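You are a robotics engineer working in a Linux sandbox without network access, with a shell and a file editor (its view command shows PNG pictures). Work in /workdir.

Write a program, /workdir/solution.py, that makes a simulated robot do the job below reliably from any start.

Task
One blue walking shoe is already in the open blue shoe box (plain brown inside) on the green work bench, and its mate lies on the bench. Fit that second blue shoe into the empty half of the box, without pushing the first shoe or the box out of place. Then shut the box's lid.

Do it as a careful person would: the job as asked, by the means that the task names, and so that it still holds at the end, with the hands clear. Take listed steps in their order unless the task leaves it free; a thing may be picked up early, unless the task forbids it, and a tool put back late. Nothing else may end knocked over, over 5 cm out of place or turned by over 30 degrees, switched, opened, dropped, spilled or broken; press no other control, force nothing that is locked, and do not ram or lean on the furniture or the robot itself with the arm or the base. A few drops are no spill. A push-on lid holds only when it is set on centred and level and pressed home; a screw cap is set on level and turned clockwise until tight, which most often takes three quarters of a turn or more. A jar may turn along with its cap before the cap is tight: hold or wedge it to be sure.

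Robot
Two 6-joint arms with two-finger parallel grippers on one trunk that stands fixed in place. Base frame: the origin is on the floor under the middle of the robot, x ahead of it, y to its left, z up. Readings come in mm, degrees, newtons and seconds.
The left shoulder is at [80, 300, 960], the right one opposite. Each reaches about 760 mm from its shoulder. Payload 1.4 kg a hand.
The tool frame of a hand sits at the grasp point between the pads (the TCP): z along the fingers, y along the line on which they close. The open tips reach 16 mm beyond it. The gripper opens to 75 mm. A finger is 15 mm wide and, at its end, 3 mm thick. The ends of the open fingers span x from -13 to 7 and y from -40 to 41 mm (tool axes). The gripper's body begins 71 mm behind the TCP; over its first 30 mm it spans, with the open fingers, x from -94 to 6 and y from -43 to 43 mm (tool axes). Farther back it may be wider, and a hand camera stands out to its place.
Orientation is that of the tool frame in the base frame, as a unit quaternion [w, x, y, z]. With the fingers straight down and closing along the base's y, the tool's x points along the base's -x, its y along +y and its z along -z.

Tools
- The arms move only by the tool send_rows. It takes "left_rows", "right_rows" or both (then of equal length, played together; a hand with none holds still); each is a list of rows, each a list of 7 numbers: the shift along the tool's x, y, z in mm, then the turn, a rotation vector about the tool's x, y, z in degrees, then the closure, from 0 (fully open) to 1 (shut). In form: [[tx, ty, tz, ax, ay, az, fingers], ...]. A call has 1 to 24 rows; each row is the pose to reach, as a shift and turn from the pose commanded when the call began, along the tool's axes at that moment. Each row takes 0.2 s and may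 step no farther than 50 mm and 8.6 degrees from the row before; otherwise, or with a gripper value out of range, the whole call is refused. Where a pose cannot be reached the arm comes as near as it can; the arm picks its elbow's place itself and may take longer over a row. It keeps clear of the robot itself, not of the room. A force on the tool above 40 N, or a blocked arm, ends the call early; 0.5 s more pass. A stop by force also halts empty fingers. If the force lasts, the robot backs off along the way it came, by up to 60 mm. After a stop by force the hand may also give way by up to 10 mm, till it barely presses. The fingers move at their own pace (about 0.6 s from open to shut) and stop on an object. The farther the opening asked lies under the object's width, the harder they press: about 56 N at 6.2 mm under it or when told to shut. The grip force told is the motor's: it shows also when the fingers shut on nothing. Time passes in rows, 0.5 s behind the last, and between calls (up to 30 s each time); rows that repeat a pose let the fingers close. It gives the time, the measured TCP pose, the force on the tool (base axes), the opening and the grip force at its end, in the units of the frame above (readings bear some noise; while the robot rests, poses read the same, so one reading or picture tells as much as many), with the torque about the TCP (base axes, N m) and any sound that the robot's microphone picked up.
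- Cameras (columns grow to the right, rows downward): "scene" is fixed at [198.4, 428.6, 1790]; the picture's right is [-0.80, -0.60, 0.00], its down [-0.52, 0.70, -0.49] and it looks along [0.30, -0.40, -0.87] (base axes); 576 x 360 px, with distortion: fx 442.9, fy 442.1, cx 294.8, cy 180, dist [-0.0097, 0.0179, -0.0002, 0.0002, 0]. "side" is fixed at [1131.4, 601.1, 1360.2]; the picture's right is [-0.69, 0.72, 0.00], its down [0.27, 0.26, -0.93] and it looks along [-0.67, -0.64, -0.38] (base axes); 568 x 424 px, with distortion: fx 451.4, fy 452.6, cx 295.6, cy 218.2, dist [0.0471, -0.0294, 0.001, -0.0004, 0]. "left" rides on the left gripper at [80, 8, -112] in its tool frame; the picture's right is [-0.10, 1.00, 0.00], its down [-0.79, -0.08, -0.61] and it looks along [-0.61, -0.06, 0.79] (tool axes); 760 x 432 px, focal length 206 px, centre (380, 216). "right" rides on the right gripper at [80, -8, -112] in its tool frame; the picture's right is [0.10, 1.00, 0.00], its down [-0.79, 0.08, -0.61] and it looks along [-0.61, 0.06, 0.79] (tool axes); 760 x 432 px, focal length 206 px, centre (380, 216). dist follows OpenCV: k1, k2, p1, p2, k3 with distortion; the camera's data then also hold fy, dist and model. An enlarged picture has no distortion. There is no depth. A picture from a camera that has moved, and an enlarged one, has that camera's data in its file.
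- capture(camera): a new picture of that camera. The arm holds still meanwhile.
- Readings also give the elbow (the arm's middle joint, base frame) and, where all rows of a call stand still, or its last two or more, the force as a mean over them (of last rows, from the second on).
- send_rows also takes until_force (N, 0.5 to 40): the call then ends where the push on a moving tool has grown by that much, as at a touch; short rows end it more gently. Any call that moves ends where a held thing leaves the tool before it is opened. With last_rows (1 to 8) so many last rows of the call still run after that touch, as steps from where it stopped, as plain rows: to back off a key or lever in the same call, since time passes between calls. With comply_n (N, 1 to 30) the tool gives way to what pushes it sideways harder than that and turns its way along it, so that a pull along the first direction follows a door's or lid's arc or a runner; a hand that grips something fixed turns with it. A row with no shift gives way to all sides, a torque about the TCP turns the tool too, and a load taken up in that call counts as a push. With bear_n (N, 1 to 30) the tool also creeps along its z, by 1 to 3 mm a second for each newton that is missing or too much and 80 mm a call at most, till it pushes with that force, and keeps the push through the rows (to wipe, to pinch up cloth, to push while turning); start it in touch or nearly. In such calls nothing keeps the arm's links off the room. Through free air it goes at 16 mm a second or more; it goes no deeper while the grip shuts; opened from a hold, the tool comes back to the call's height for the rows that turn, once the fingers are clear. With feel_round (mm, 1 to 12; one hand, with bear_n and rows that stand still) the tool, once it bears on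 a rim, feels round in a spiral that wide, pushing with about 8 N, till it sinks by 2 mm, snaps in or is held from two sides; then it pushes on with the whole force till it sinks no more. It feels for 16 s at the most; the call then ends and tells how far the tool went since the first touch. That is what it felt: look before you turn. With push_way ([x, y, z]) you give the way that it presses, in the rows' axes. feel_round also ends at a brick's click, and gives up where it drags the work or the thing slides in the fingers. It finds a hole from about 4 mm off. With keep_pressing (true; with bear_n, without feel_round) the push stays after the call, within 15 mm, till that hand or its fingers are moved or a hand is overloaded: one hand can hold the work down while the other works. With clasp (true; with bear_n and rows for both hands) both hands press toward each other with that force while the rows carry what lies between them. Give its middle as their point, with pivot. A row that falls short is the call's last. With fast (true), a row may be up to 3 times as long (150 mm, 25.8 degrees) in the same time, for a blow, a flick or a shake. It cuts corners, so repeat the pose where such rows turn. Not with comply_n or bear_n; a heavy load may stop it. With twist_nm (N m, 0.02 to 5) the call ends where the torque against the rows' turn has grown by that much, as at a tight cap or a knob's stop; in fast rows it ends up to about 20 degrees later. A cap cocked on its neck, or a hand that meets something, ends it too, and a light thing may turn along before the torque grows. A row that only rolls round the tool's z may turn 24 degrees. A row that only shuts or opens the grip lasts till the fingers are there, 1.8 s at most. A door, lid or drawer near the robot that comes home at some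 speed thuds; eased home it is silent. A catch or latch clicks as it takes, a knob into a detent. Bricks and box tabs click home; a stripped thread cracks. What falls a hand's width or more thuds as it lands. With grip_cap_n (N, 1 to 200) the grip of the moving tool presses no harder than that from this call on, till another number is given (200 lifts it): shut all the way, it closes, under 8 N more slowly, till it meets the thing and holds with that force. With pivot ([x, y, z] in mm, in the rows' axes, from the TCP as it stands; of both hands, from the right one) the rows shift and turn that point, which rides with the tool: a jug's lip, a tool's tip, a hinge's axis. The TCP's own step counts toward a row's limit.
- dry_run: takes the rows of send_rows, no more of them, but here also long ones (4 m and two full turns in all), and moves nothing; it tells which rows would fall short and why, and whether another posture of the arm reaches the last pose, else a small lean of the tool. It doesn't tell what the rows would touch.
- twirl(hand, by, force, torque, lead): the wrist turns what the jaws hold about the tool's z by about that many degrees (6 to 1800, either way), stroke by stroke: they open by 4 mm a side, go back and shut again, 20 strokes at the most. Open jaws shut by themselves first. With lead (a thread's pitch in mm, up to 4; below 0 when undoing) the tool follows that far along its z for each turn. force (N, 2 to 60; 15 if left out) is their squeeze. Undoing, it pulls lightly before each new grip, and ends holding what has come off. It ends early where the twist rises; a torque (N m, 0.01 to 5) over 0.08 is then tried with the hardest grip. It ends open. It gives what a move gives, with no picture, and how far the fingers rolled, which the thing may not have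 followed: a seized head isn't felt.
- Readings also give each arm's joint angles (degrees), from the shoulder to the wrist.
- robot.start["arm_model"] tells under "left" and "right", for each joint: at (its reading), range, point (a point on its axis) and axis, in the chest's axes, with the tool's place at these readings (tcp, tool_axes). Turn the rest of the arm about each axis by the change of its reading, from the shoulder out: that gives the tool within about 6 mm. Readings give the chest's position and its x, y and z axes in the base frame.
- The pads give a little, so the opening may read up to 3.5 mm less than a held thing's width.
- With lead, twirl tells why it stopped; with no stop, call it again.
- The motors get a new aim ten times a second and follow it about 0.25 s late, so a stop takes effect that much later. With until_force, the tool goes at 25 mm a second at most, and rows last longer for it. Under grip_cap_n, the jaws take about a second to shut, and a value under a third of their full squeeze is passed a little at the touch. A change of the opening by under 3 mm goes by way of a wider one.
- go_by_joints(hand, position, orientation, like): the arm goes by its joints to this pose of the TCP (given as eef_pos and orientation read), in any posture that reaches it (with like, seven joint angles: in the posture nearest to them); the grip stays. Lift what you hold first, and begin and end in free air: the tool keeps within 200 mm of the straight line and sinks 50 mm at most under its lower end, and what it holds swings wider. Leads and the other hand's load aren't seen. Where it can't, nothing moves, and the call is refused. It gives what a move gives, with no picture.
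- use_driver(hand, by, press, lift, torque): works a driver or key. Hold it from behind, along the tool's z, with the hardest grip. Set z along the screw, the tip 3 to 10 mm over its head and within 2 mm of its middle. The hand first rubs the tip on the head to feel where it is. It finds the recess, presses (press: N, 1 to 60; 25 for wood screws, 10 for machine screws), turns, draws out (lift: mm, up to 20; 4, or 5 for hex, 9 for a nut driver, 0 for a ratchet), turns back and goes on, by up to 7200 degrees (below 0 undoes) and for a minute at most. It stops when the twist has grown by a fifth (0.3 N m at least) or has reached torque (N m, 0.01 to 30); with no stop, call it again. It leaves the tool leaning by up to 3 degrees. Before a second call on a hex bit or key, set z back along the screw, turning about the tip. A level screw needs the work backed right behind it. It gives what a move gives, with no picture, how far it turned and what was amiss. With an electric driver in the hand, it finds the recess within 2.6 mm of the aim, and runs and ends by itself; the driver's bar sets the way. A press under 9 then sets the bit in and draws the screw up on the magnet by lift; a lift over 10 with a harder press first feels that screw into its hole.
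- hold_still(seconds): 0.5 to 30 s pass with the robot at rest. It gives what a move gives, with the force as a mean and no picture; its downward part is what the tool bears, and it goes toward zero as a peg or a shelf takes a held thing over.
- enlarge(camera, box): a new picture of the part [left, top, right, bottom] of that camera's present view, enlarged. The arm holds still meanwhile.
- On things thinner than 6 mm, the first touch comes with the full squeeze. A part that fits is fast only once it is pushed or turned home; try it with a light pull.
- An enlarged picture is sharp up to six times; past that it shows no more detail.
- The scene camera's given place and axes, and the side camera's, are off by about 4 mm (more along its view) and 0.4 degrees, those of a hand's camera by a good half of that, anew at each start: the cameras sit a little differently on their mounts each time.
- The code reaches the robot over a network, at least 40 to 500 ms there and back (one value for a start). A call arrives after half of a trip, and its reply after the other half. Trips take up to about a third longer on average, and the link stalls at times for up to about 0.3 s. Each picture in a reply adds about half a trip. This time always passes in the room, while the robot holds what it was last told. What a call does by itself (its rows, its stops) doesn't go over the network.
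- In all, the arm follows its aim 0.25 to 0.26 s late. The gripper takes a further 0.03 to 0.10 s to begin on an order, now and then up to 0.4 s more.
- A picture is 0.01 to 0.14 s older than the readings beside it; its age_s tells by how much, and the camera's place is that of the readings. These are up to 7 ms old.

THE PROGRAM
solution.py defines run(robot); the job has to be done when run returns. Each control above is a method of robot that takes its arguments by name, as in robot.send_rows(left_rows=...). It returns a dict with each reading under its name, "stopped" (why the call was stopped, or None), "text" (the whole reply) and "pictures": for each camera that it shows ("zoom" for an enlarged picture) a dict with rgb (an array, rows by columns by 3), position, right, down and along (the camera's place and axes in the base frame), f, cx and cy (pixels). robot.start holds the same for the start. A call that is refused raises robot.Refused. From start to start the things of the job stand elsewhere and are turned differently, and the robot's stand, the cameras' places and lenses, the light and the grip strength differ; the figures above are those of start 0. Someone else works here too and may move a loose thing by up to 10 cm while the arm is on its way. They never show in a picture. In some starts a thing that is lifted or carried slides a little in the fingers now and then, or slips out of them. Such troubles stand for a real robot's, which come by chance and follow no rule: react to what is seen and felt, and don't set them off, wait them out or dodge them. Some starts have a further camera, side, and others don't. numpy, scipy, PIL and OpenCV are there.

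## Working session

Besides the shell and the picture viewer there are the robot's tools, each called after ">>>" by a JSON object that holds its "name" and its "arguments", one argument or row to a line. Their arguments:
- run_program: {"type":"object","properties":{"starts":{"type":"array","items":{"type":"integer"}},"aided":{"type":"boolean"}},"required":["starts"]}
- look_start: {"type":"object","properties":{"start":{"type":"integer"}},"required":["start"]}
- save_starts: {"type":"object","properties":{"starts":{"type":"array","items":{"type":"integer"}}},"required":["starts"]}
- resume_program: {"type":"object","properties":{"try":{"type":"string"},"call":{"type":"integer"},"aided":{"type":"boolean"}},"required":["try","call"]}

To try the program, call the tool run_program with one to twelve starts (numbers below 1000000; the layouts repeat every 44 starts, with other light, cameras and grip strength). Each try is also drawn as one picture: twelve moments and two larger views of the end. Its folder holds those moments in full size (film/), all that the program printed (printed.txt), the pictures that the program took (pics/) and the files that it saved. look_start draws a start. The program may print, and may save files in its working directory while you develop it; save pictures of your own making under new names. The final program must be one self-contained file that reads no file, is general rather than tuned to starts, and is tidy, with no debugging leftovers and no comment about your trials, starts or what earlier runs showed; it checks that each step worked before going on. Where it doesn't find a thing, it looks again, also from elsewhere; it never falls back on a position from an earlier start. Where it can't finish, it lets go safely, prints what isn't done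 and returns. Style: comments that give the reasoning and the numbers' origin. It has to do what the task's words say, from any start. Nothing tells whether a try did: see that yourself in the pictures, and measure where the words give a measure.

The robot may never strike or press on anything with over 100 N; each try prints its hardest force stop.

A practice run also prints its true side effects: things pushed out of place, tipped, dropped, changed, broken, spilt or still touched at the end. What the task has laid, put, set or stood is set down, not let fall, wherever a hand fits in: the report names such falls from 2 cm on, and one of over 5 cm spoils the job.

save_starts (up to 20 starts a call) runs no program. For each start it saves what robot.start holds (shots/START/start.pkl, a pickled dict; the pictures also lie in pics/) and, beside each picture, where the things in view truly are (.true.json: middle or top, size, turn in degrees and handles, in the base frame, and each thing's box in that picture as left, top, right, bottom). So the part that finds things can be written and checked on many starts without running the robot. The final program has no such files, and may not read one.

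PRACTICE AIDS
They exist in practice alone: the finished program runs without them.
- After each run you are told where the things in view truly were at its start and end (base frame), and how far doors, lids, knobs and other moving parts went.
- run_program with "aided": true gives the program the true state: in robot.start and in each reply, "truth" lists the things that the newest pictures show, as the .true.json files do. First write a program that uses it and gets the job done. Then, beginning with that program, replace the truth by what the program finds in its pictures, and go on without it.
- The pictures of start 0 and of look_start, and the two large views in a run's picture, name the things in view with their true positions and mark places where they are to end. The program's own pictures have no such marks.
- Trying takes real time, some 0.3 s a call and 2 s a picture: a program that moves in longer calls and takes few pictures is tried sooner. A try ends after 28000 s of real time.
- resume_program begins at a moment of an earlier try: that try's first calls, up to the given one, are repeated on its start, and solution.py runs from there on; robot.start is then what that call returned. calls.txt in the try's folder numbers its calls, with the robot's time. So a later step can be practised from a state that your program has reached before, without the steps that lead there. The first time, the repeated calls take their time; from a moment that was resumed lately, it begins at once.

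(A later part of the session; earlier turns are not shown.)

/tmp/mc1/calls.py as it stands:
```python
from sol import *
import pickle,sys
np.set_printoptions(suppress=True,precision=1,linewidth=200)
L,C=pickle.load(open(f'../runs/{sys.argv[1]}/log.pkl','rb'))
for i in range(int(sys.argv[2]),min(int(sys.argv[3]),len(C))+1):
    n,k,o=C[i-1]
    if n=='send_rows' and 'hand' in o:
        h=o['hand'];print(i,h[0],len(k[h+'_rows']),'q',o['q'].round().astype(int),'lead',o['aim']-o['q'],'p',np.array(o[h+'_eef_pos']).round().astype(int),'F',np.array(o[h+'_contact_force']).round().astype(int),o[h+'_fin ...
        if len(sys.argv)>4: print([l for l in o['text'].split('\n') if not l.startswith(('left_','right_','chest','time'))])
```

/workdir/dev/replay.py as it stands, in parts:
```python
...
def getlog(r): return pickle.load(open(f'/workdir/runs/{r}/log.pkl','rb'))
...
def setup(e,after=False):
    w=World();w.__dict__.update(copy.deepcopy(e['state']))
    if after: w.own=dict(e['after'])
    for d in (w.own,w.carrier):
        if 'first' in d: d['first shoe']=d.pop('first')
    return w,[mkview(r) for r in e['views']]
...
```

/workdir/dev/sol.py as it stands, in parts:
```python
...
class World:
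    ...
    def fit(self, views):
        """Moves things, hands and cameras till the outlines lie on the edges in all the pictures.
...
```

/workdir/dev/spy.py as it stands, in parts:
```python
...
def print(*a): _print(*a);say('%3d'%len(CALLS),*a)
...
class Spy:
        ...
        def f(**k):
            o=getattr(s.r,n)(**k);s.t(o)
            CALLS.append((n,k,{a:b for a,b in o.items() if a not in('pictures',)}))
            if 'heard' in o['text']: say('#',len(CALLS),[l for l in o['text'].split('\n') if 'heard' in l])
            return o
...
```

View /workdir/runs/029_start905/film.png

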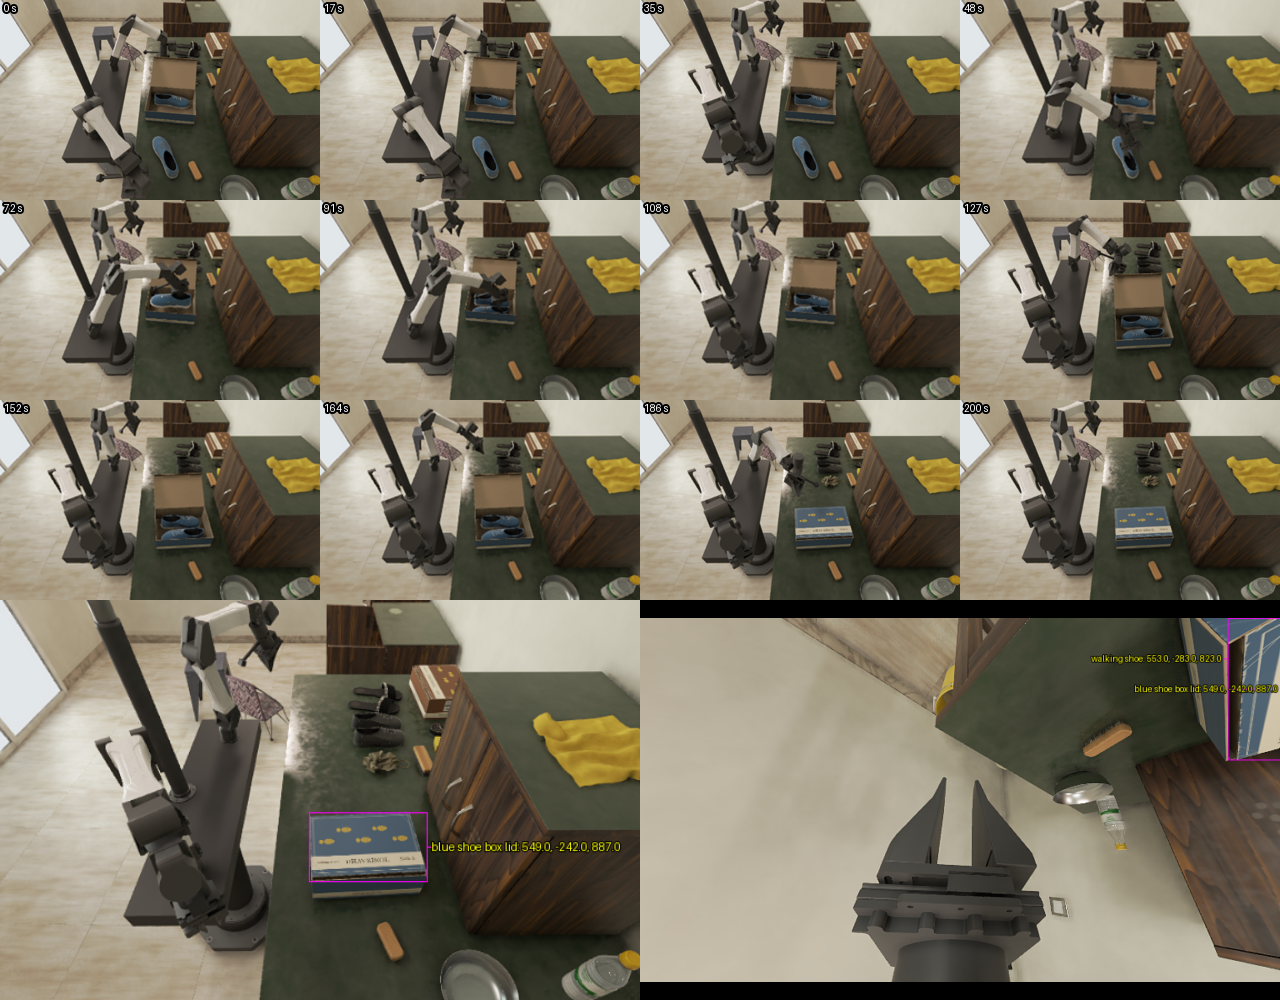

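```bash
cd /workdir/dev; export OMP_NUM_THREADS=1 OPENBLAS_NUM_THREADS=1; cat replay.py; python calls.py 029_start905 58 96; python tr.py 029_start905 1 104; sed -n 1,473p src/d_vision.py
```

```text
from sol import *
from common import sheet
import pickle,sys,copy,glob
np.set_printoptions(suppress=True,precision=1,linewidth=200)
def getlog(r): return pickle.load(open(f'/workdir/runs/{r}/log.pkl','rb'))
def mkview(raw):
    c,p,cast,car=raw;p=dict(p);p['rgb']=cv2.imdecode(p['rgb'],1);v=View(c,p,cast,car);v.rgb=p['rgb'];return v
def setup(e,after=False):
    w=World();w.__dict__.update(copy.deepcopy(e['state']))
    if after: w.own=dict(e['after'])
    for d in (w.own,w.carrier):
        if 'first' in d: d['first shoe']=d.pop('first')
    return w,[mkview(r) for r in e['views']]
def draw(w,vs):
    ims={id(v):np.ascontiguousarray(v.rgb[...,::-1]) for v in vs}
    for v,n,pl,_,_ in w.edges(vs):
        for p in v.project(apply(w.pose(n),pl)): cv2.circle(ims[id(v)],tuple(np.rint(p).astype(int).tolist()),1,dict(box=(0,255,255),lid=(255,0,255),first=(0,255,0),shoe=(0,0,255))[n.split()[0]],-1)
    return list(ims.values())
if __name__=='__main__':
    L,C=getlog(sys.argv[1]);ims=[]
    for c in sys.argv[2:]:
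        e=[e for e in L if e['call']==int(c)][-1];ims+=draw(*setup(e,True))
    sheet(ims,min(3,len(ims)),'/tmp/v.png',(576,345) if len(ims)>2 else None)
61 l 5 q [ 55 -12 102  65   0   0] lead [-0.1 -0.  -0.2  0.3 -0.1 -0.3] p [ 216  524 1041] F [0 3 2] 0.0 
62 l 14 q [ 23   6 109  68 -71 -27] lead [-0.1  0.4  0.3  0.4 -0.6  0.2] p [ 353  246 1068] F [0 0 2] 0.0 
66 l 6 q [ 15   6 117  39 -73 -50] lead [-0.2  0.4  0.7 -1.  -0.6 -0.5] p [ 380  211 1042] F [1 1 2] 0.0 
68 l 16 q [-21  15 110   9 -67 -81] lead [ 0.2 -0.9  1.  -0.5  0.4 -0.2] p [ 362    1 1054] F [ 7 -1  1] 0.0 
73 l 21 q [ 55 -12 103  64   0  -1] lead [ 0.  -0.4 -0.4  0.2  0.5  0.4] p [ 215  521 1037] F [2 0 0] 0.0 
82 l 5 q [ 55 -13 103  64   0  -1] lead [ 0.1 -0.3 -0.4  0.3  0.3  0.5] p [ 215  521 1038] F [0 0 0] 0.0 
84 l 14 q [ -5   6 151 -41 -76  86] lead [-0.4  0.3  0.5 -0.8 -0.4 -0.3] p [387 122 949] F [2 0 1] 0.0 
88 l 7 q [-14  23 151 -77 -68  65] lead [-0.3 -0.1 -0.1  0.4  0.5  0.3] p [393  70 926] F [-1  1  3] 0.0 
89 l 1 q [-15  23 150 -75 -67  67] lead [-0.2 -0.4 -0.1 -0.4  0.1 -0.1] p [397  71 924] F [ 0  1 -2] 0.0 
90 l 1 q [-15  23 150 -76 -67  66] lead [ 0.  -0.5 -0.3 -0.3 -0.3  0.1] p [398  71 926] F [ 0  0 -2] 0.0 
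93 l 16 q [-42  31  90 -27 -58  64] lead [ 0.1 -0.9  0.5  0.1  0.1  0.1] p [ 415 -188 1075] F [ 7 -6  0] 0.0 
1 capt box[493,-57,833,-7,0] lid150 hoe[449,-396,819,112,0] hoe[502,-5,823,-7,0]
26 send hoe[450,-396,820,112,2]
27 send hoe[437,-394,860,112,5]
28 send hoe[445,-395,879,112,3]
29 hold hoe[446,-395,880,112,3]
32 send hoe[480,-89,951,174,11]
36 send hoe[482,-100,934,174,1]
37 send hoe[486,-101,937,174,1]
41 send hoe[492,-102,888,173,3]
42 send hoe[490,-103,881,173,3]
46 send hoe[488,-105,836,173,2]
47 send hoe[489,-106,825,174,2]
48 send hoe[490,-106,824,174,2]
49 send hoe[490,-105,823,174,0]
67 send box[512,-131,833,-3,0] lid148 hoe[512,-179,823,177,0] hoe[517,-79,823,-3,0]
68 send box[548,-235,833,3,0] hoe[553,-283,823,-177,0] hoe[549,-183,823,3,0]
91 send lid120
92 send lid75
93 send lid0
# ---------------------------------------------------------------------------------------------
# Pictures, and the outlines that things ought to have in them
# ---------------------------------------------------------------------------------------------

def soft_step(value):
    return 0.5 + 0.5 * np.tanh(value)


def hues_of(rgb):
    """Logarithms of blue over red, green over red and brightness: shade changes only the last."""
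    logs = np.log(cv2.GaussianBlur(rgb.astype(np.float32), (0, 0), 0.8) + 10)
    return np.dstack([logs[..., 2] - logs[..., 0], logs[..., 1] - logs[..., 0], logs.mean(2)])


def colour_cast(picture):
    """A camera's tint, from the floor, walls and robot that fill the lighter half of a whole picture."""
    hues = hues_of(picture["rgb"])[::4, ::4].reshape(-1, 3)
    light = hues[hues[:, 2] > np.median(hues[:, 2])]
    # They are white to beige, so the bluer of them are taken; the limits guard against a view full of wood.
    return np.clip(np.percentile(light, 65, axis=0), [-0.22, -0.08, 0], [0.08, 0.06, 0])


class View:
    """One picture, free of distortion, with maps of how blue and how card-like its pixels are."""

    def __init__(self, camera, picture, cast, carrier):
        self.camera, self.focal = camera, picture["f"]
        self.centre = np.array([picture["cx"], picture["cy"]]) - 0.5
        pose = shift(picture["position"])
        pose[:3, :3] = Rotation.from_matrix(np.c_[picture["right"], picture["down"], picture["along"]]).as_matrix()
        self.pose, self.mount = pose, inverse(carrier) @ pose
        rgb = np.ascontiguousarray(picture["rgb"])
        if picture.get("dist") is not None:
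            lens, ideal = ([[self.focal, 0, self.centre[0]], [0, fy, self.centre[1]], [0, 0, 1]]
                           for fy in (picture["fy"], self.focal))
            rgb = cv2.undistort(rgb, np.array(lens), np.array(picture["dist"], float), None, np.array(ideal))
        self.size = np.array(rgb.shape[1::-1])
        blue_red, green_red, light = np.moveaxis(hues_of(rgb) - cast, -1, 0)
        # Against the cast, blue things lie near +0.45 in blue over red; card near -0.28, and near -0.11
        # in green over red, where the bench is over 0 and wood under -0.25.
        blue = soft_step((blue_red - 0.2) / 0.09)
        card = soft_step((-0.09 - blue_red) / 0.06) * soft_step((0.11 - np.abs(green_red + 0.12)) / 0.03)
        self.maps = np.dstack([blue, card, blue_red, 1.5 * green_red, 0.5 * light]).astype(np.float32)

    @property
    def eye(self):
        return place_of(self.pose)

    def depth(self, points):
        return (points - self.eye) @ self.pose[:3, 2]

    def project(self, points):
        local = (points - self.eye) @ self.pose[:3, :3]
        return self.centre + self.focal * local[..., :2] / np.maximum(local[..., 2:], 1)

    def rays(self, pixels):
        return np.c_[(pixels - self.centre) / self.focal, np.ones(len(pixels))] @ self.pose[:3, :3].T

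    def shows(self, pixels, border=6):
        return ((pixels > border) & (pixels < self.size - border)).all(-1)

    def sample(self, pixels):
        pixels = np.clip(pixels, -9, 9999).astype(np.float32)
        return np.dstack([cv2.remap(self.maps[..., part], pixels, None, cv2.INTER_LINEAR,
                                    borderMode=cv2.BORDER_REPLICATE) for part in (slice(0, 2), slice(2, 5))])


def first_hits(eye, rays, things):
    """The depth at which each ray first meets one of the (mesh, pose) pairs, and the look there."""
    depths, looks = np.full(len(rays), np.inf), np.full(len(rays), UNKNOWN)
    rays = rays.astype(np.float32)
    for mesh, pose in things:
        a, b, c = (apply(pose, mesh.points) - eye).astype(np.float32)[mesh.faces.T]
        normal = np.cross(b - a, c - a)
        offset = (normal * a).sum(1)
        inside = np.ones((len(rays), len(a)), bool)
        for p, q in ((a, b), (b, c), (c, a)):
            inside &= rays @ (np.cross(p, q - p).T * np.sign(offset)) > 0
        ray, face = np.nonzero(inside)
        depth = offset[face] / (rays[ray] * normal[face]).sum(1)
        np.minimum.at(depths, ray, depth)
        nearest = depth <= depths[ray]
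        looks[ray[nearest]] = np.where(offset < 0, mesh.front, mesh.back)[face[nearest]]
    return depths, looks


def ball_hits(eye, rays, balls):
    """The depth at which each ray first meets a ball, leaving out those of the camera's own mount."""
    balls = balls[length(balls[:, :3] - eye) > balls[:, 3] + 25]
    centres = balls[:, :3] - eye
    along = (rays / length(rays)[:, None]) @ centres.T
    reach = balls[:, 3] + 0.008 * length(centres)       # a fixed camera sees the arm a little off
    hit = (along > 0) & ((centres ** 2).sum(1) - along ** 2 < reach ** 2)
    return np.where(hit, along - balls[:, 3], np.inf).min(1, initial=np.inf) / length(rays)


def outline_of(view, mesh, pose, things, spacing, aside):
    """Points on the visible edges of a thing: their places, their normals in the picture, and the
    looks that lie so many pixels to either side."""
    points = apply(pose, mesh.points)
    a, b, c = points[mesh.faces.T]
    looks = np.where((np.cross(b - a, c - a) * (a - view.eye)).sum(1) < 0, mesh.front, mesh.back)
    one, other = mesh.beside.T
    first, last = points[mesh.edges[(one == other) | (looks[one] != looks[other])].T]
    # Cut the edges into short pieces, then keep those that fall at even steps in the picture.
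    pieces = np.ceil(length(last - first) / 3).astype(int)
    edge = np.repeat(np.arange(len(pieces)), pieces)
    step = ((last - first) / pieces[:, None])[edge]
    places = first[edge] + step * (np.arange(len(edge)) - (np.cumsum(pieces) - pieces)[edge] + 0.5)[:, None]
    pixels = view.project(places)
    tangents = view.project(places + step) - pixels
    spans = length(tangents) * (view.shows(pixels) & (view.depth(places) > 25))
    keep = np.diff(np.floor(np.cumsum(spans) / spacing), prepend=0) > 0
    places, pixels = places[keep], pixels[keep]
    normals = tangents[keep, ::-1] * [1, -1] / spans[keep, None]
    rays = view.rays(np.concatenate([pixels, pixels - aside * normals, pixels + aside * normals]))
    depths, sides = (part.reshape(3, -1) for part in first_hits(view.eye, rays, things))
    keep = (depths[0] > view.depth(places) - 3) & ((sides[1] != sides[2]) | (sides[1] == CARD))
    return places[keep], normals[keep], sides[1:, keep].T


def edge_evidence(before, after, sides):
    """From 0 to 1: how well pairs of samples, a row for each edge point, show the expected edge."""
    change = after - before
    contrast = np.tanh((change[..., 2:] ** 2).sum(-1) / 0.15 ** 2)      # a 15 % step stands out of the grain

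    def toward(look):
        return ((sides[:, 1] == look).astype(np.float32) - (sides[:, 0] == look))[:, None]

    card = np.where(sides[:, :1] == CARD, before[..., 1], 1) * np.where(sides[:, 1:] == CARD, after[..., 1], 1)
    # Blue is rare in the room, and so the best sign; a white edge is the weakest.
    return np.select(
        [toward(BLUE) != 0, (sides == CARD).any(1)[:, None], toward(WHITE) != 0],
        [np.clip(1.4 * toward(BLUE) * change[..., 0], 0, 1), 0.9 * card * contrast,
         0.6 * contrast * (toward(WHITE) * change[..., 4] > 0) * (1 - np.abs(change[..., 0]))])


# ---------------------------------------------------------------------------------------------
# What is where
# ---------------------------------------------------------------------------------------------

MESHES = {"box": BOX, "lid": LID, "first shoe": LEFT_SHOE, "shoe": RIGHT_SHOE}
BOX_PARTS = ("box", "lid", "first shoe")
CAMERAS = ("scene", "side", "left", "right")

# How far each part may be from where it is thought to be: three shifts and three turns, in its axes.
# For cameras and hands these are the robot's stated errors; for things, about a step of their search.
SPREADS = {
    "scene": (4, 4, 4, 0.25, 0.25, 0.25), "side": (4, 4, 4, 0.25, 0.25, 0.25),
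    "left": (7, 7, 7, 2.8, 2.8, 2.8), "right": (7, 7, 7, 2.8, 2.8, 2.8),
    "box": (8, 8, 0, 0, 0, 2.5), "lid": (0, 0, 0, 3, 0, 0),
    "first shoe": (3, 3, 0, 0, 0, 1), "shoe": (8, 8, 0, 0, 0, 4)}
FAR_OFF = shift(grid(*[(-14, 14)] * 3))     # two degrees at the shoulder put a far-stretched hand off by so much
HELD_SPREAD = (4, 3, 4, 5, 5, 5)
TOPPLED_SPREAD = (8, 8, 8, 10, 6, 6)
TOPPLED_TURNS = np.array([about(Z, heading) @ about(Y, pitch) @ about(X, roll)
                          for heading, pitch, roll in grid(range(0, 360, 15), (-22, 0, 22), range(-98, 99, 28))])
BENCH_CELLS = np.arange(100, 950, 10), np.arange(-750, 750, 10)     # x and y of all that the arms reach
BENCH_POINTS = grid(*BENCH_CELLS, [BENCH_Z])


def nudge(six):
    return shift(six[:3]) @ turn(six[3:])


class World:
    """The poses of things, hands and cameras, each in the frame of what carries it.

    A hand's or a fixed camera's own pose is its error against its reading.
    """

    def __init__(self):
        self.read = {}          # tool poses and fixed cameras' places as the robot tells them
        self.postures, self.gaps = {}, {}
        self.own = {name: np.eye(4) for name in CAMERAS}
        # The box is first sought as an open one with a shoe in it; lid and shoe are then fitted in turn.
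        self.own.update({"lid": lid_frame(np.eye(4), LID_OPEN), "first shoe": IN_BOX[0]})
        self.carrier = {"lid": "box", "first shoe": "box"}
        self.sightings, self.inside, self.bare = {}, None, None     # see map_bench
        self.random = np.random.default_rng(0)

    def pose(self, name):
        if name in self.carrier:
            return self.pose(self.carrier[name]) @ self.own[name]
        return self.read.get(name, np.eye(4)) @ self.own[name]

    def things(self, but=()):
        """The mesh and the pose of each thing that has been found."""
        known = [name for name in MESHES if name in self.own and self.carrier.get(name, name) in self.own]
        return {name: (MESHES[name], self.pose(name)) for name in known if name not in but}

    @property
    def lid_angle(self):
        return (np.degrees(np.arctan2(self.own["lid"][1, 2], self.own["lid"][1, 1])) + 90) % 360 - 90

    @lid_angle.setter
    def lid_angle(self, angle):
        self.own["lid"] = lid_frame(np.eye(4), angle)

    @property
    def empty_half(self):
        """The sign of y, in the box's frame, of the half that the first shoe leaves free."""
        return -np.sign(self.own["first shoe"][1, 3])

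    def arm(self, hand):
        return arm_balls(hand, self.postures[hand], self.gaps[hand])

    def robot(self):
        """Both arms' balls, with those of the hands where the hands truly are."""
        parts = []
        for hand in SIDE:
            balls = moved_balls(self.pose(hand), hand_balls(hand, self.gaps[hand]))
            parts += [balls, self.arm(hand)[len(balls):]]
        return np.concatenate(parts)

    def aim(self, views):
        for view in views:
            view.pose = self.pose(view.camera) @ view.mount

    def spread(self, name):
        if name == "shoe" and name in self.carrier:
            return HELD_SPREAD
        if name == "shoe" and tilt_of(self.own[name]) > 0.01:
            return TOPPLED_SPREAD
        return SPREADS[name]

    def edges(self, views):
        """For each view and thing: its visible edge points in its own frame, normals and sides."""
        self.aim(views)
        things, robot = self.things(), self.robot()
        for view, (name, (mesh, pose)) in itertools.product(views, things.items()):
            places, normals, sides = outline_of(view, mesh, pose, things.values(), 7, 1.5)
            seen = ball_hits(view.eye, view.rays(view.project(places)), robot) > view.depth(places)
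            if seen.any():
                yield view, name, apply(inverse(pose), places[seen]), normals[seen], sides[seen]

    def fit(self, views):
        """Moves things, hands and cameras till the outlines lie on the edges in all the pictures.

        Gives, for each camera and thing, the evidence at each point of the outline that is in view.
        """
        cameras = sorted({view.camera for view in views})
        names = cameras + list(self.things())
        spreads = np.array([self.spread(name) for name in names], float)
        free = spreads > 0
        owner = np.nonzero(free)[0]
        expected = {name: np.eye(4) if name in cameras else self.own[name] for name in names}

        def adopt(unknowns):
            """The unknowns count in spreads.  A held shoe turns about the pinch."""
            moves = np.zeros_like(spreads)
            moves[free] = unknowns * spreads[free]
            for name, move in zip(names, map(nudge, moves)):
                self.own[name] = move @ expected[name] if self.carrier.get(name) in SIDE else expected[name] @ move
            self.aim(views)

        def across(unknowns):
            adopt(unknowns)
            return np.concatenate([(view.project(apply(self.pose(name), places)) * normals).sum(1)
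                                   for view, name, places, normals, _ in edges])

        # A hand's error is expected to be small, but the search for it begins at the last one found.
        begun = np.array([self.own[name] if name in SIDE else np.eye(4) for name in names])
        unknowns = np.c_[place_of(begun), turn_of(begun)][free] / spreads[free]
        # Each round looks for the edges within fewer pixels of the outlines.  Within a round, the pull of
        # an edge fades over a distance that shrinks from a wide to a narrow part of the spreads.
        for reach, wide, narrow in ((60, 0.6, 0.25), (36, 0.35, 0.12), (16, 0.12, 0.03), (9, 0.03, 0.01)):
            adopt(unknowns)
            edges = list(self.edges(views))
            if not edges:
                return {}
            offsets = np.arange(-reach, reach + 1.0)
            evidence, blur = [], []
            for view, name, places, normals, sides in edges:
                places = apply(self.pose(name), places)
                steps = np.arange(-reach - 1.5, reach + 2)[:, None]
                strip = view.sample(view.project(places)[:, None] + steps * normals[:, None])
                evidence.append(edge_evidence(strip[:, :-3], strip[:, 3:], sides))
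                blur.append(np.hypot(1.0, view.focal / view.depth(places)))     # a pixel, and 1 mm of shape
            evidence, blur = np.concatenate(evidence), np.concatenate(blur)
            here = across(unknowns)
            slopes = np.stack([across(unknowns + 0.01 * one) - here for one in np.eye(len(owner))], 1) / 0.01
            change = np.zeros(len(owner))
            if reach > 30:
                for index, name in enumerate(names):
                    if name in SIDE:
                        change[owner == index] = self.best_guess(evidence, slopes[:, owner == index], wide / 0.6)
            for scale in np.geomspace(wide, narrow, 7):
                sigma = np.hypot(scale * length(slopes), blur)[:, None]
                nearby = evidence * np.exp(-0.5 * ((offsets - (slopes @ change)[:, None]) / sigma) ** 2)
                mass = nearby.sum(1) + 1e-9
                # Neighbouring points err alike, so each counts as a third of a measurement.
                weighted = slopes.T * (mass / (mass + 0.6) / sigma[:, 0] ** 2 / 3)
                change = np.linalg.solve(weighted @ slopes + np.eye(len(owner)),
                                         weighted @ (nearby @ offsets / mass) - unknowns)
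            unknowns = unknowns + change
        adopt(unknowns)
        found, ends = {}, np.cumsum([len(edge[2]) for edge in edges])
        for (view, name, *_), part in zip(edges, np.split(nearby.max(1), ends)):
            found[view.camera, name] = np.r_[found.get((view.camera, name), []), part]
        return found

    def best_guess(self, evidence, slopes, scale):
        """A hand may be off so far that edges get mixed up, so many guesses at its error are tried."""
        moved = np.flatnonzero(length(slopes) > 0.5)
        table = ndimage.gaussian_filter1d(ndimage.maximum_filter1d(evidence[moved], 5, axis=1), 2.5, axis=1)
        table[:, [0, -1]] = table.mean(1, keepdims=True)
        best = np.zeros((1, slopes.shape[1]))
        for step in (1.0, 0.35, 0.15):
            guesses = self.random.choice(best, 1200) + scale * step * self.random.normal(size=(1200, best.shape[1]))
            columns = np.rint(slopes[moved] @ guesses.T + table.shape[1] // 2).clip(0, table.shape[1] - 1)
            score = np.take_along_axis(table, columns.astype(int), 1).sum(0) - (guesses ** 2).sum(1)
            best = guesses[np.argsort(-score)[:20]]
        return best[0]

    def in_sight(self, view, points, robot, but=()):
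        """Which points a view shows, with the things and these balls of the robot in its way."""
        pixels = view.project(points)
        rays, depths = view.rays(pixels), view.depth(points)
        nearest, _ = first_hits(view.eye, rays, self.things(but).values())
        return view.shows(pixels) & (depths > 0) & (depths < np.minimum(nearest, ball_hits(view.eye, rays, robot)))

    def hiding(self, view, but):
        """Coarse maps of a view: the depth of what is known to be there, and where that is blue."""
        columns, rows = np.meshgrid(*(np.arange(2, size, 4) for size in view.size))
        rays = view.rays(np.c_[columns.ravel(), rows.ravel()])
        depths, looks = first_hits(view.eye, rays, self.things(but).values())
        depths = np.minimum(depths, ball_hits(view.eye, rays, self.robot()))
        blue = cv2.dilate((looks == BLUE).reshape(rows.shape).astype(np.uint8), np.ones((3, 3), np.uint8))
        return depths.reshape(rows.shape), blue > 0

    def sweep(self, view, parts, turns, places, but):
        """Scores of a group of (mesh, pose) parts, for each of these turns at each of these places."""
        hidden_from, taken = self.hiding(view, but)
        scores = np.zeros((len(turns), len(places)))
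        # An outline changes little with the place, so one serves all places that lie in much the same direction.
        size = 0.3 * length(places.mean(0) - view.eye)
        cells = np.unique(np.floor(places / size), axis=0, return_inverse=True)[1].ravel()
        for cell, (index, turned) in itertools.product(np.unique(cells), enumerate(turns)):
            members = np.flatnonzero((cells == cell) & view.shows(view.project(places)) & (view.depth(places) > 80))
            if not len(members):
                continue
            middle = places[members].mean(0)
            mm = view.focal / view.depth(middle)
            things = [(mesh, shift(middle) @ turned @ pose) for mesh, pose in parts]
            outlines = [outline_of(view, mesh, pose, things, 16 * mm, 8 * mm) for mesh, pose in things]
            points, normals, sides = map(np.concatenate, zip(*outlines))
            if not len(points):
                continue
            points = points[:, None] + places[members] - middle
            pixels = view.project(points)
            aside = 8 * mm * normals[:, None]       # half a step of the places
            evidence = edge_evidence(view.sample(pixels - aside), view.sample(pixels + aside), sides)
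            column, row = np.moveaxis(np.clip(pixels // 4, 0, np.array(taken.shape[::-1]) - 1).astype(int), -1, 0)
            seen = view.shows(pixels) & (view.depth(points) < hidden_from[row, column] + 15) & ~taken[row, column]
            scores[index, members] = ((evidence - 0.15) * seen).sum(0)      # less what clutter gives by chance
        return scores

    def candidates(self, views, parts, turns, places, but, count):
        """The best few poses of a sweep through all views, no two of them alike."""
        self.aim(views)
        scores = np.zeros((len(turns), len(places)))
        for view in views:
            scores += self.sweep(view, parts, turns, places, but)
        for _ in range(count):
            index, place = np.unravel_index(np.argmax(scores), scores.shape)
            if scores[index, place] <= 0:
                return
            yield shift(places[place]) @ turns[index]
            alike = length(turn_of(inverse(turns[index]) @ turns)) < 25
            scores[np.ix_(alike, length(places - places[place]) < 45)] = 0

    def best_fit(self, views, name, poses, judged):
        """Fits from each of these poses of a thing, and from its last, and keeps the fit that explains most edges."""
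        before, best = dict(self.own), (-np.inf, dict(self.own), {})
        for pose in list(poses) + ([before[name]] if name in before else []):
            self.own = {**before, name: pose}
            found = self.fit(views)
            score = sum((part - 0.3).sum() for (_, thing), part in found.items() if thing in judged)
            if score > best[0]:
                best = score, self.own, found
        self.own = best[1]
        return best[2]

    def find_box(self, views):
        """Searches all the bench within the arms' reach for the box."""
        places = grid(np.arange(280, 860, 16), np.arange(-560, 560, 16), [BENCH_Z])
        parts = [(BOX, np.eye(4)), (LID, self.own["lid"]), (LEFT_SHOE, self.own["first shoe"])]
        poses = self.candidates(views, parts, about(Z, np.arange(0, 360, 6)), places, BOX_PARTS, 4)
        return self.best_fit(views, "box", poses, BOX_PARTS)

    def find_first_shoe(self, views):
        return self.best_fit(views, "first shoe", IN_BOX, ["first shoe"])

    def find_shoe(self, views):
        """Searches the bench and the box's empty half for the loose shoe, standing on its sole."""
        places = grid(np.arange(220, 860, 10), np.arange(-700, 700, 10), [BENCH_Z])
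        x, y, _ = apply(inverse(self.pose("box")), places).T
        beside_box = (np.abs(x) > BOX_X + 25) | (np.abs(y) > BOX_Y + 25)
        places = places[beside_box | (np.hypot(x, y - self.empty_half * BOX_Y / 2) < 30)]
        turns = about(Z, np.arange(0, 360, 10))
        poses = self.candidates(views, [(RIGHT_SHOE, np.eye(4))], turns, places, ["shoe"], 4)
        return self.best_fit(views, "shoe", poses, ["shoe"])

    def find_toppled_shoe(self, views, near):
        """Searches round a place, on the box too, for the shoe lying any way up."""
        places = grid(*(near[:2, None] + np.arange(-204, 205, 12)), BENCH_Z + np.arange(38, 150, 14))
        # So many turns can be tried only at the few places that lie amid blue which nothing else explains.
        self.aim(views)
        blueness = np.zeros(len(places))
        for view in views:
            blue = view.maps[2::4, 2::4, 0] * ~self.hiding(view, ["shoe"])[1]
            blue = ndimage.gaussian_filter(blue, 10 * view.focal / max(view.depth(near), 200), mode="constant")
            blueness += np.sqrt(ndimage.map_coordinates(blue, (view.project(places).T[::-1] - 2) / 4, order=1))
        places = places[np.argsort(-blueness)[:700]]
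        poses = self.candidates(views, [(RIGHT_SHOE, shift(-SHOE_MIDDLE))], TOPPLED_TURNS, places, ["shoe"], 10)
        return self.best_fit(views, "shoe", [pose @ shift(-SHOE_MIDDLE) for pose in poses], ["shoe"])

    def find_lid(self, views):
        """Searches the lid's whole swing for it."""
        box = self.pose("box")
        lids = lid_frame(box, np.arange(0, LID_OPEN + 1, 3))
        hinge = place_of(lids[:1])
        poses = self.candidates(views, [(LID, np.eye(4))], shift(-hinge) @ lids, hinge, ["lid"], 3)
        return self.best_fit(views, "lid", [inverse(box) @ pose for pose in poses], MESHES)

    def map_bench(self, view):
        """Maps how far each cell lies inside the bench's edge, and whether it is bare, by each camera's last view."""
        self.aim([view])
        shape = tuple(map(len, BENCH_CELLS))
        seen = ndimage.binary_erosion(self.in_sight(view, BENCH_POINTS, self.robot()).reshape(shape), iterations=2)
        hues = view.sample(view.project(BENCH_POINTS).reshape(*shape, 2))[..., 2:]
        blue_red, green_red = hues[..., 0], hues[..., 1] / 1.5
        green = seen & (ndimage.median_filter(green_red - np.maximum(blue_red, 0) / 2, 3) > 0.03)   # grey gives 0
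        solid = ndimage.binary_opening(green, np.ones((4, 4)))
        # Sheen washes the green out, but only by degrees, whereas a thing that lies there has a sharp outline.
        smooth = length(ndimage.maximum_filter(hues, (2, 2, 1)) - ndimage.minimum_filter(hues, (2, 2, 1))) < 0.1
        plain = green | ndimage.binary_propagation(ndimage.binary_erosion(solid, iterations=2), mask=seen & smooth)
        self.sightings[view.camera] = seen, solid, plain
        seen, solid, plain = np.any(list(self.sightings.values()), 0)
        # The top is convex, so it goes on behind the work wherever there is green all round.  It also
        # lies under the middles of box and shoe, though their ends may jut out.
        feet = [apply(self.pose(name), 0.7 * MESHES[name].points) for name in ("box", "shoe")]
        hull = cv2.convexHull(np.concatenate([np.argwhere(solid), *map(bench_cell, feet)])[:, ::-1].astype(np.int32))
        top = cv2.fillConvexPoly(np.zeros(shape, np.uint8), hull, 1) > 0
        self.inside = 10 * (ndimage.distance_transform_edt(top) - ndimage.distance_transform_edt(~top))
        # Specks under 30 mm are stains or grain.
        self.bare = 1.0 * (top & ~ndimage.binary_opening(~top | seen & ~plain, np.ones((3, 3))))


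def bench_cell(points):
    return (points[..., :2] - [BENCH_CELLS[0][0], BENCH_CELLS[1][0]]) / 10


def read_map(bench_map, points):
    return ndimage.map_coordinates(bench_map, np.moveaxis(bench_cell(points), -1, 0), order=1, mode="nearest")


def agreement(found, name):
    """The mean evidence along a thing's outlines; little if too little of them is in view.

    Something unknown may stand before one camera, so the best one's word alone counts nearly as much.
    A wall seen edge-on gives no evidence, so what the box carries may speak for it too.
    """
    best = 0.0
    for things in ([name], BOX_PARTS if name == "box" else []):
        parts = [np.concatenate([[], *(found.get((camera, thing), []) for thing in things)]) for camera in CAMERAS]
        together = np.concatenate(parts)
        best = max(best, together.sum() / max(len(together), 40),
                   *(part.sum() / max(len(part), 60) - 0.15 for part in parts))
    return best
```

```bash
cd /workdir/dev; export OMP_NUM_THREADS=1 OPENBLAS_NUM_THREADS=1; cat > x20.py <<'E'
from replay import *
L,C=getlog('029_start905')
for e in L:
    if 54<=e['call']<=72:
        w,vs=setup(e);a=w.lid_angle;w2,_=setup(e,True);print(e['call'],[v.camera for v in vs],round(a),round(w2.lid_angle))
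e=[e for e in L if e['call']==58][0]
e0=[e for e in L if e['call']==57][-1]
w,vs=setup(e);w.own=dict(e0['after']);print(w.lid_angle)
before=dict(w.own)
for a in (150,140,130,120,110,100,90,60,0):
    w.own=dict(before);w.lid_angle=a;f=w.fit(vs);print(a,round(w.lid_angle,1),round(sum((p-0.3).sum() for p in f.values()),1),{k:(round(p.mean(),2),len(p)) for k,p in f.items()})
e=[e for e in L if e['call']==60][0];w,vs=setup(e)
for a in (150,140,130,120,110,100,90,60,0):
    w.own=dict(before);w.lid_angle=a;f=w.fit(vs);print(a,round(w.lid_angle,1),round(sum((p-0.3).sum() for p in f.values()),1),{k:(round(p.mean(),2),len(p)) for k,p in f.items()})
e=[e for e in L if e['call']==65][0];w,vs=setup(e)
for a in (150,140,130,120,110,100,90,60,0):
    w.own=dict(before);w.lid_angle=a;f=w.fit(vs);print(a,round(w.lid_angle,1),round(sum((p-0.3).sum() for p in f.values()),1),{k:(round(p.mean(),2),len(p)) for k,p in f.items()})
E
python x20.py | sed 's/np.float[0-9]*//g'; python replay.py 029_start905 57 58 60 65
```

```text
54 ['scene', 'right'] 151 151
57 ['scene'] 151 150
58 ['scene'] 42 152
60 ['scene'] 108 108
65 ['scene', 'left'] 108 110
70 ['scene'] 66 0
72 ['scene'] 66 65
150.45746281044137
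150 150.8 74.9 {('scene', 'box'): ((0.75), 70), ('scene', 'lid'): ((0.69), 59), ('scene', 'first shoe'): ((0.71), 33), ('scene', 'shoe'): ((0.59), 23)}
140 145.0 80.2 {('scene', 'box'): ((0.77), 71), ('scene', 'lid'): ((0.77), 59), ('scene', 'first shoe'): ((0.67), 33), ('scene', 'shoe'): ((0.63), 22)}
130 134.1 78.8 {('scene', 'box'): ((0.76), 71), ('scene', 'lid'): ((0.74), 62), ('scene', 'first shoe'): ((0.64), 35), ('scene', 'shoe'): ((0.6), 22)}
120 117.5 76.8 {('scene', 'box'): ((0.76), 70), ('scene', 'lid'): ((0.69), 64), ('scene', 'first shoe'): ((0.67), 34), ('scene', 'shoe'): ((0.61), 22)}
110 107.2 78.2 {('scene', 'box'): ((0.76), 71), ('scene', 'lid'): ((0.7), 65), ('scene', 'first shoe'): ((0.67), 33), ('scene', 'shoe'): ((0.62), 22)}
100 101.3 73.7 {('scene', 'box'): ((0.76), 70), ('scene', 'lid'): ((0.64), 65), ('scene', 'first shoe'): ((0.69), 33), ('scene', 'shoe'): ((0.6), 23)}
90 94.3 70.3 {('scene', 'box'): ((0.76), 70), ('scene', 'lid'): ((0.57), 65), ('scene', 'first shoe'): ((0.72), 33), ('scene', 'shoe'): ((0.61), 23)}
60 59.8 46.7 {('scene', 'box'): ((0.75), 70), ('scene', 'lid'): ((0.23), 60), ('scene', 'first shoe'): ((0.68), 33), ('scene', 'shoe'): ((0.59), 23)}
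0 -2.3 22.9 {('scene', 'box'): ((0.62), 64), ('scene', 'lid'): ((0.33), 77)}
150 152.2 212.9 {('scene', 'box'): ((0.83), 170), ('scene', 'lid'): ((0.72), 142), ('scene', 'first shoe'): ((0.82), 80), ('scene', 'shoe'): ((0.84), 42)}
140 144.5 211.6 {('scene', 'box'): ((0.85), 170), ('scene', 'lid'): ((0.66), 145), ('scene', 'first shoe'): ((0.85), 79), ('scene', 'shoe'): ((0.81), 45)}
130 142.7 204.3 {('scene', 'box'): ((0.84), 169), ('scene', 'lid'): ((0.64), 146), ('scene', 'first shoe'): ((0.81), 79), ('scene', 'shoe'): ((0.8), 45)}
120 110.0 192.1 {('scene', 'box'): ((0.84), 168), ('scene', 'lid'): ((0.55), 155), ('scene', 'first shoe'): ((0.81), 82), ('scene', 'shoe'): ((0.74), 46)}
110 108.2 194.8 {('scene', 'box'): ((0.85), 169), ('scene', 'lid'): ((0.54), 156), ('scene', 'first shoe'): ((0.82), 80), ('scene', 'shoe'): ((0.8), 44)}
100 102.4 187.8 {('scene', 'box'): ((0.82), 170), ('scene', 'lid'): ((0.51), 157), ('scene', 'first shoe'): ((0.84), 80), ('scene', 'shoe'): ((0.83), 43)}
90 95.9 172.6 {('scene', 'box'): ((0.83), 170), ('scene', 'lid'): ((0.42), 157), ('scene', 'first shoe'): ((0.83), 80), ('scene', 'shoe'): ((0.83), 42)}
60 59.3 136.2 {('scene', 'box'): ((0.83), 170), ('scene', 'lid'): ((0.16), 141), ('scene', 'first shoe'): ((0.82), 80), ('scene', 'shoe'): ((0.82), 44)}
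0 -3.1 79.8 {('scene', 'box'): ((0.79), 156), ('scene', 'lid'): ((0.32), 183)}
150 151.1 321.4 {('scene', 'box'): ((0.84), 169), ('scene', 'lid'): ((0.72), 143), ('scene', 'first shoe'): ((0.84), 83), ('scene', 'shoe'): ((0.85), 43), ('left', 'box'): ((0.82), 115), ('left', 'lid'): ((0.58), 62), ('left', 'first shoe'): ((0.65), 26), ('left', 'shoe'): ((0.71), 42)}
140 146.3 301.2 {('scene', 'box'): ((0.83), 170), ('scene', 'lid'): ((0.66), 145), ('scene', 'first shoe'): ((0.84), 82), ('scene', 'shoe'): ((0.82), 42), ('left', 'box'): ((0.77), 117), ('left', 'lid'): ((0.45), 67), ('left', 'first shoe'): ((0.68), 30), ('left', 'shoe'): ((0.67), 44)}
130 139.5 264.7 {('scene', 'box'): ((0.81), 168), ('scene', 'lid'): ((0.6), 146), ('scene', 'first shoe'): ((0.84), 80), ('scene', 'shoe'): ((0.81), 44), ('left', 'box'): ((0.65), 144), ('left', 'lid'): ((0.25), 68), ('left', 'first shoe'): ((0.62), 24), ('left', 'shoe'): ((0.69), 39)}
120 112.1 210.4 {('scene', 'box'): ((0.82), 168), ('scene', 'lid'): ((0.55), 154), ('scene', 'first shoe'): ((0.84), 80), ('scene', 'shoe'): ((0.76), 45), ('left', 'box'): ((0.59), 143), ('left', 'lid'): ((0.06), 119), ('left', 'first shoe'): ((0.37), 4), ('left', 'shoe'): ((0.81), 18)}
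110 110.3 211.0 {('scene', 'box'): ((0.84), 169), ('scene', 'lid'): ((0.55), 155), ('scene', 'first shoe'): ((0.83), 81), ('scene', 'shoe'): ((0.71), 47), ('left', 'box'): ((0.59), 143), ('left', 'lid'): ((0.04), 119), ('left', 'first shoe'): ((0.16), 5), ('left', 'shoe'): ((0.85), 17)}
100 102.7 195.8 {('scene', 'box'): ((0.81), 170), ('scene', 'lid'): ((0.51), 157), ('scene', 'first shoe'): ((0.84), 81), ('scene', 'shoe'): ((0.82), 42), ('left', 'box'): ((0.59), 139), ('left', 'lid'): ((0.02), 140), ('left', 'first shoe'): ((0.8), 4), ('left', 'shoe'): ((0.9), 12)}
90 96.0 179.7 {('scene', 'box'): ((0.82), 170), ('scene', 'lid'): ((0.43), 157), ('scene', 'first shoe'): ((0.84), 81), ('scene', 'shoe'): ((0.81), 43), ('left', 'box'): ((0.59), 137), ('left', 'lid'): ((0.02), 146), ('left', 'first shoe'): ((0.0), 3), ('left', 'shoe'): ((0.91), 12)}
60 59.7 141.1 {('scene', 'box'): ((0.82), 170), ('scene', 'lid'): ((0.16), 143), ('scene', 'first shoe'): ((0.84), 80), ('scene', 'shoe'): ((0.82), 42), ('left', 'box'): ((0.58), 133), ('left', 'lid'): ((0.01), 120), ('left', 'shoe'): ((0.85), 7)}
0 -3.2 100.0 {('scene', 'box'): ((0.79), 157), ('scene', 'lid'): ((0.32), 183), ('left', 'box'): ((0.59), 145), ('left', 'lid'): ((0.08), 100), ('left', 'first shoe'): ((0.0), 1)}
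```

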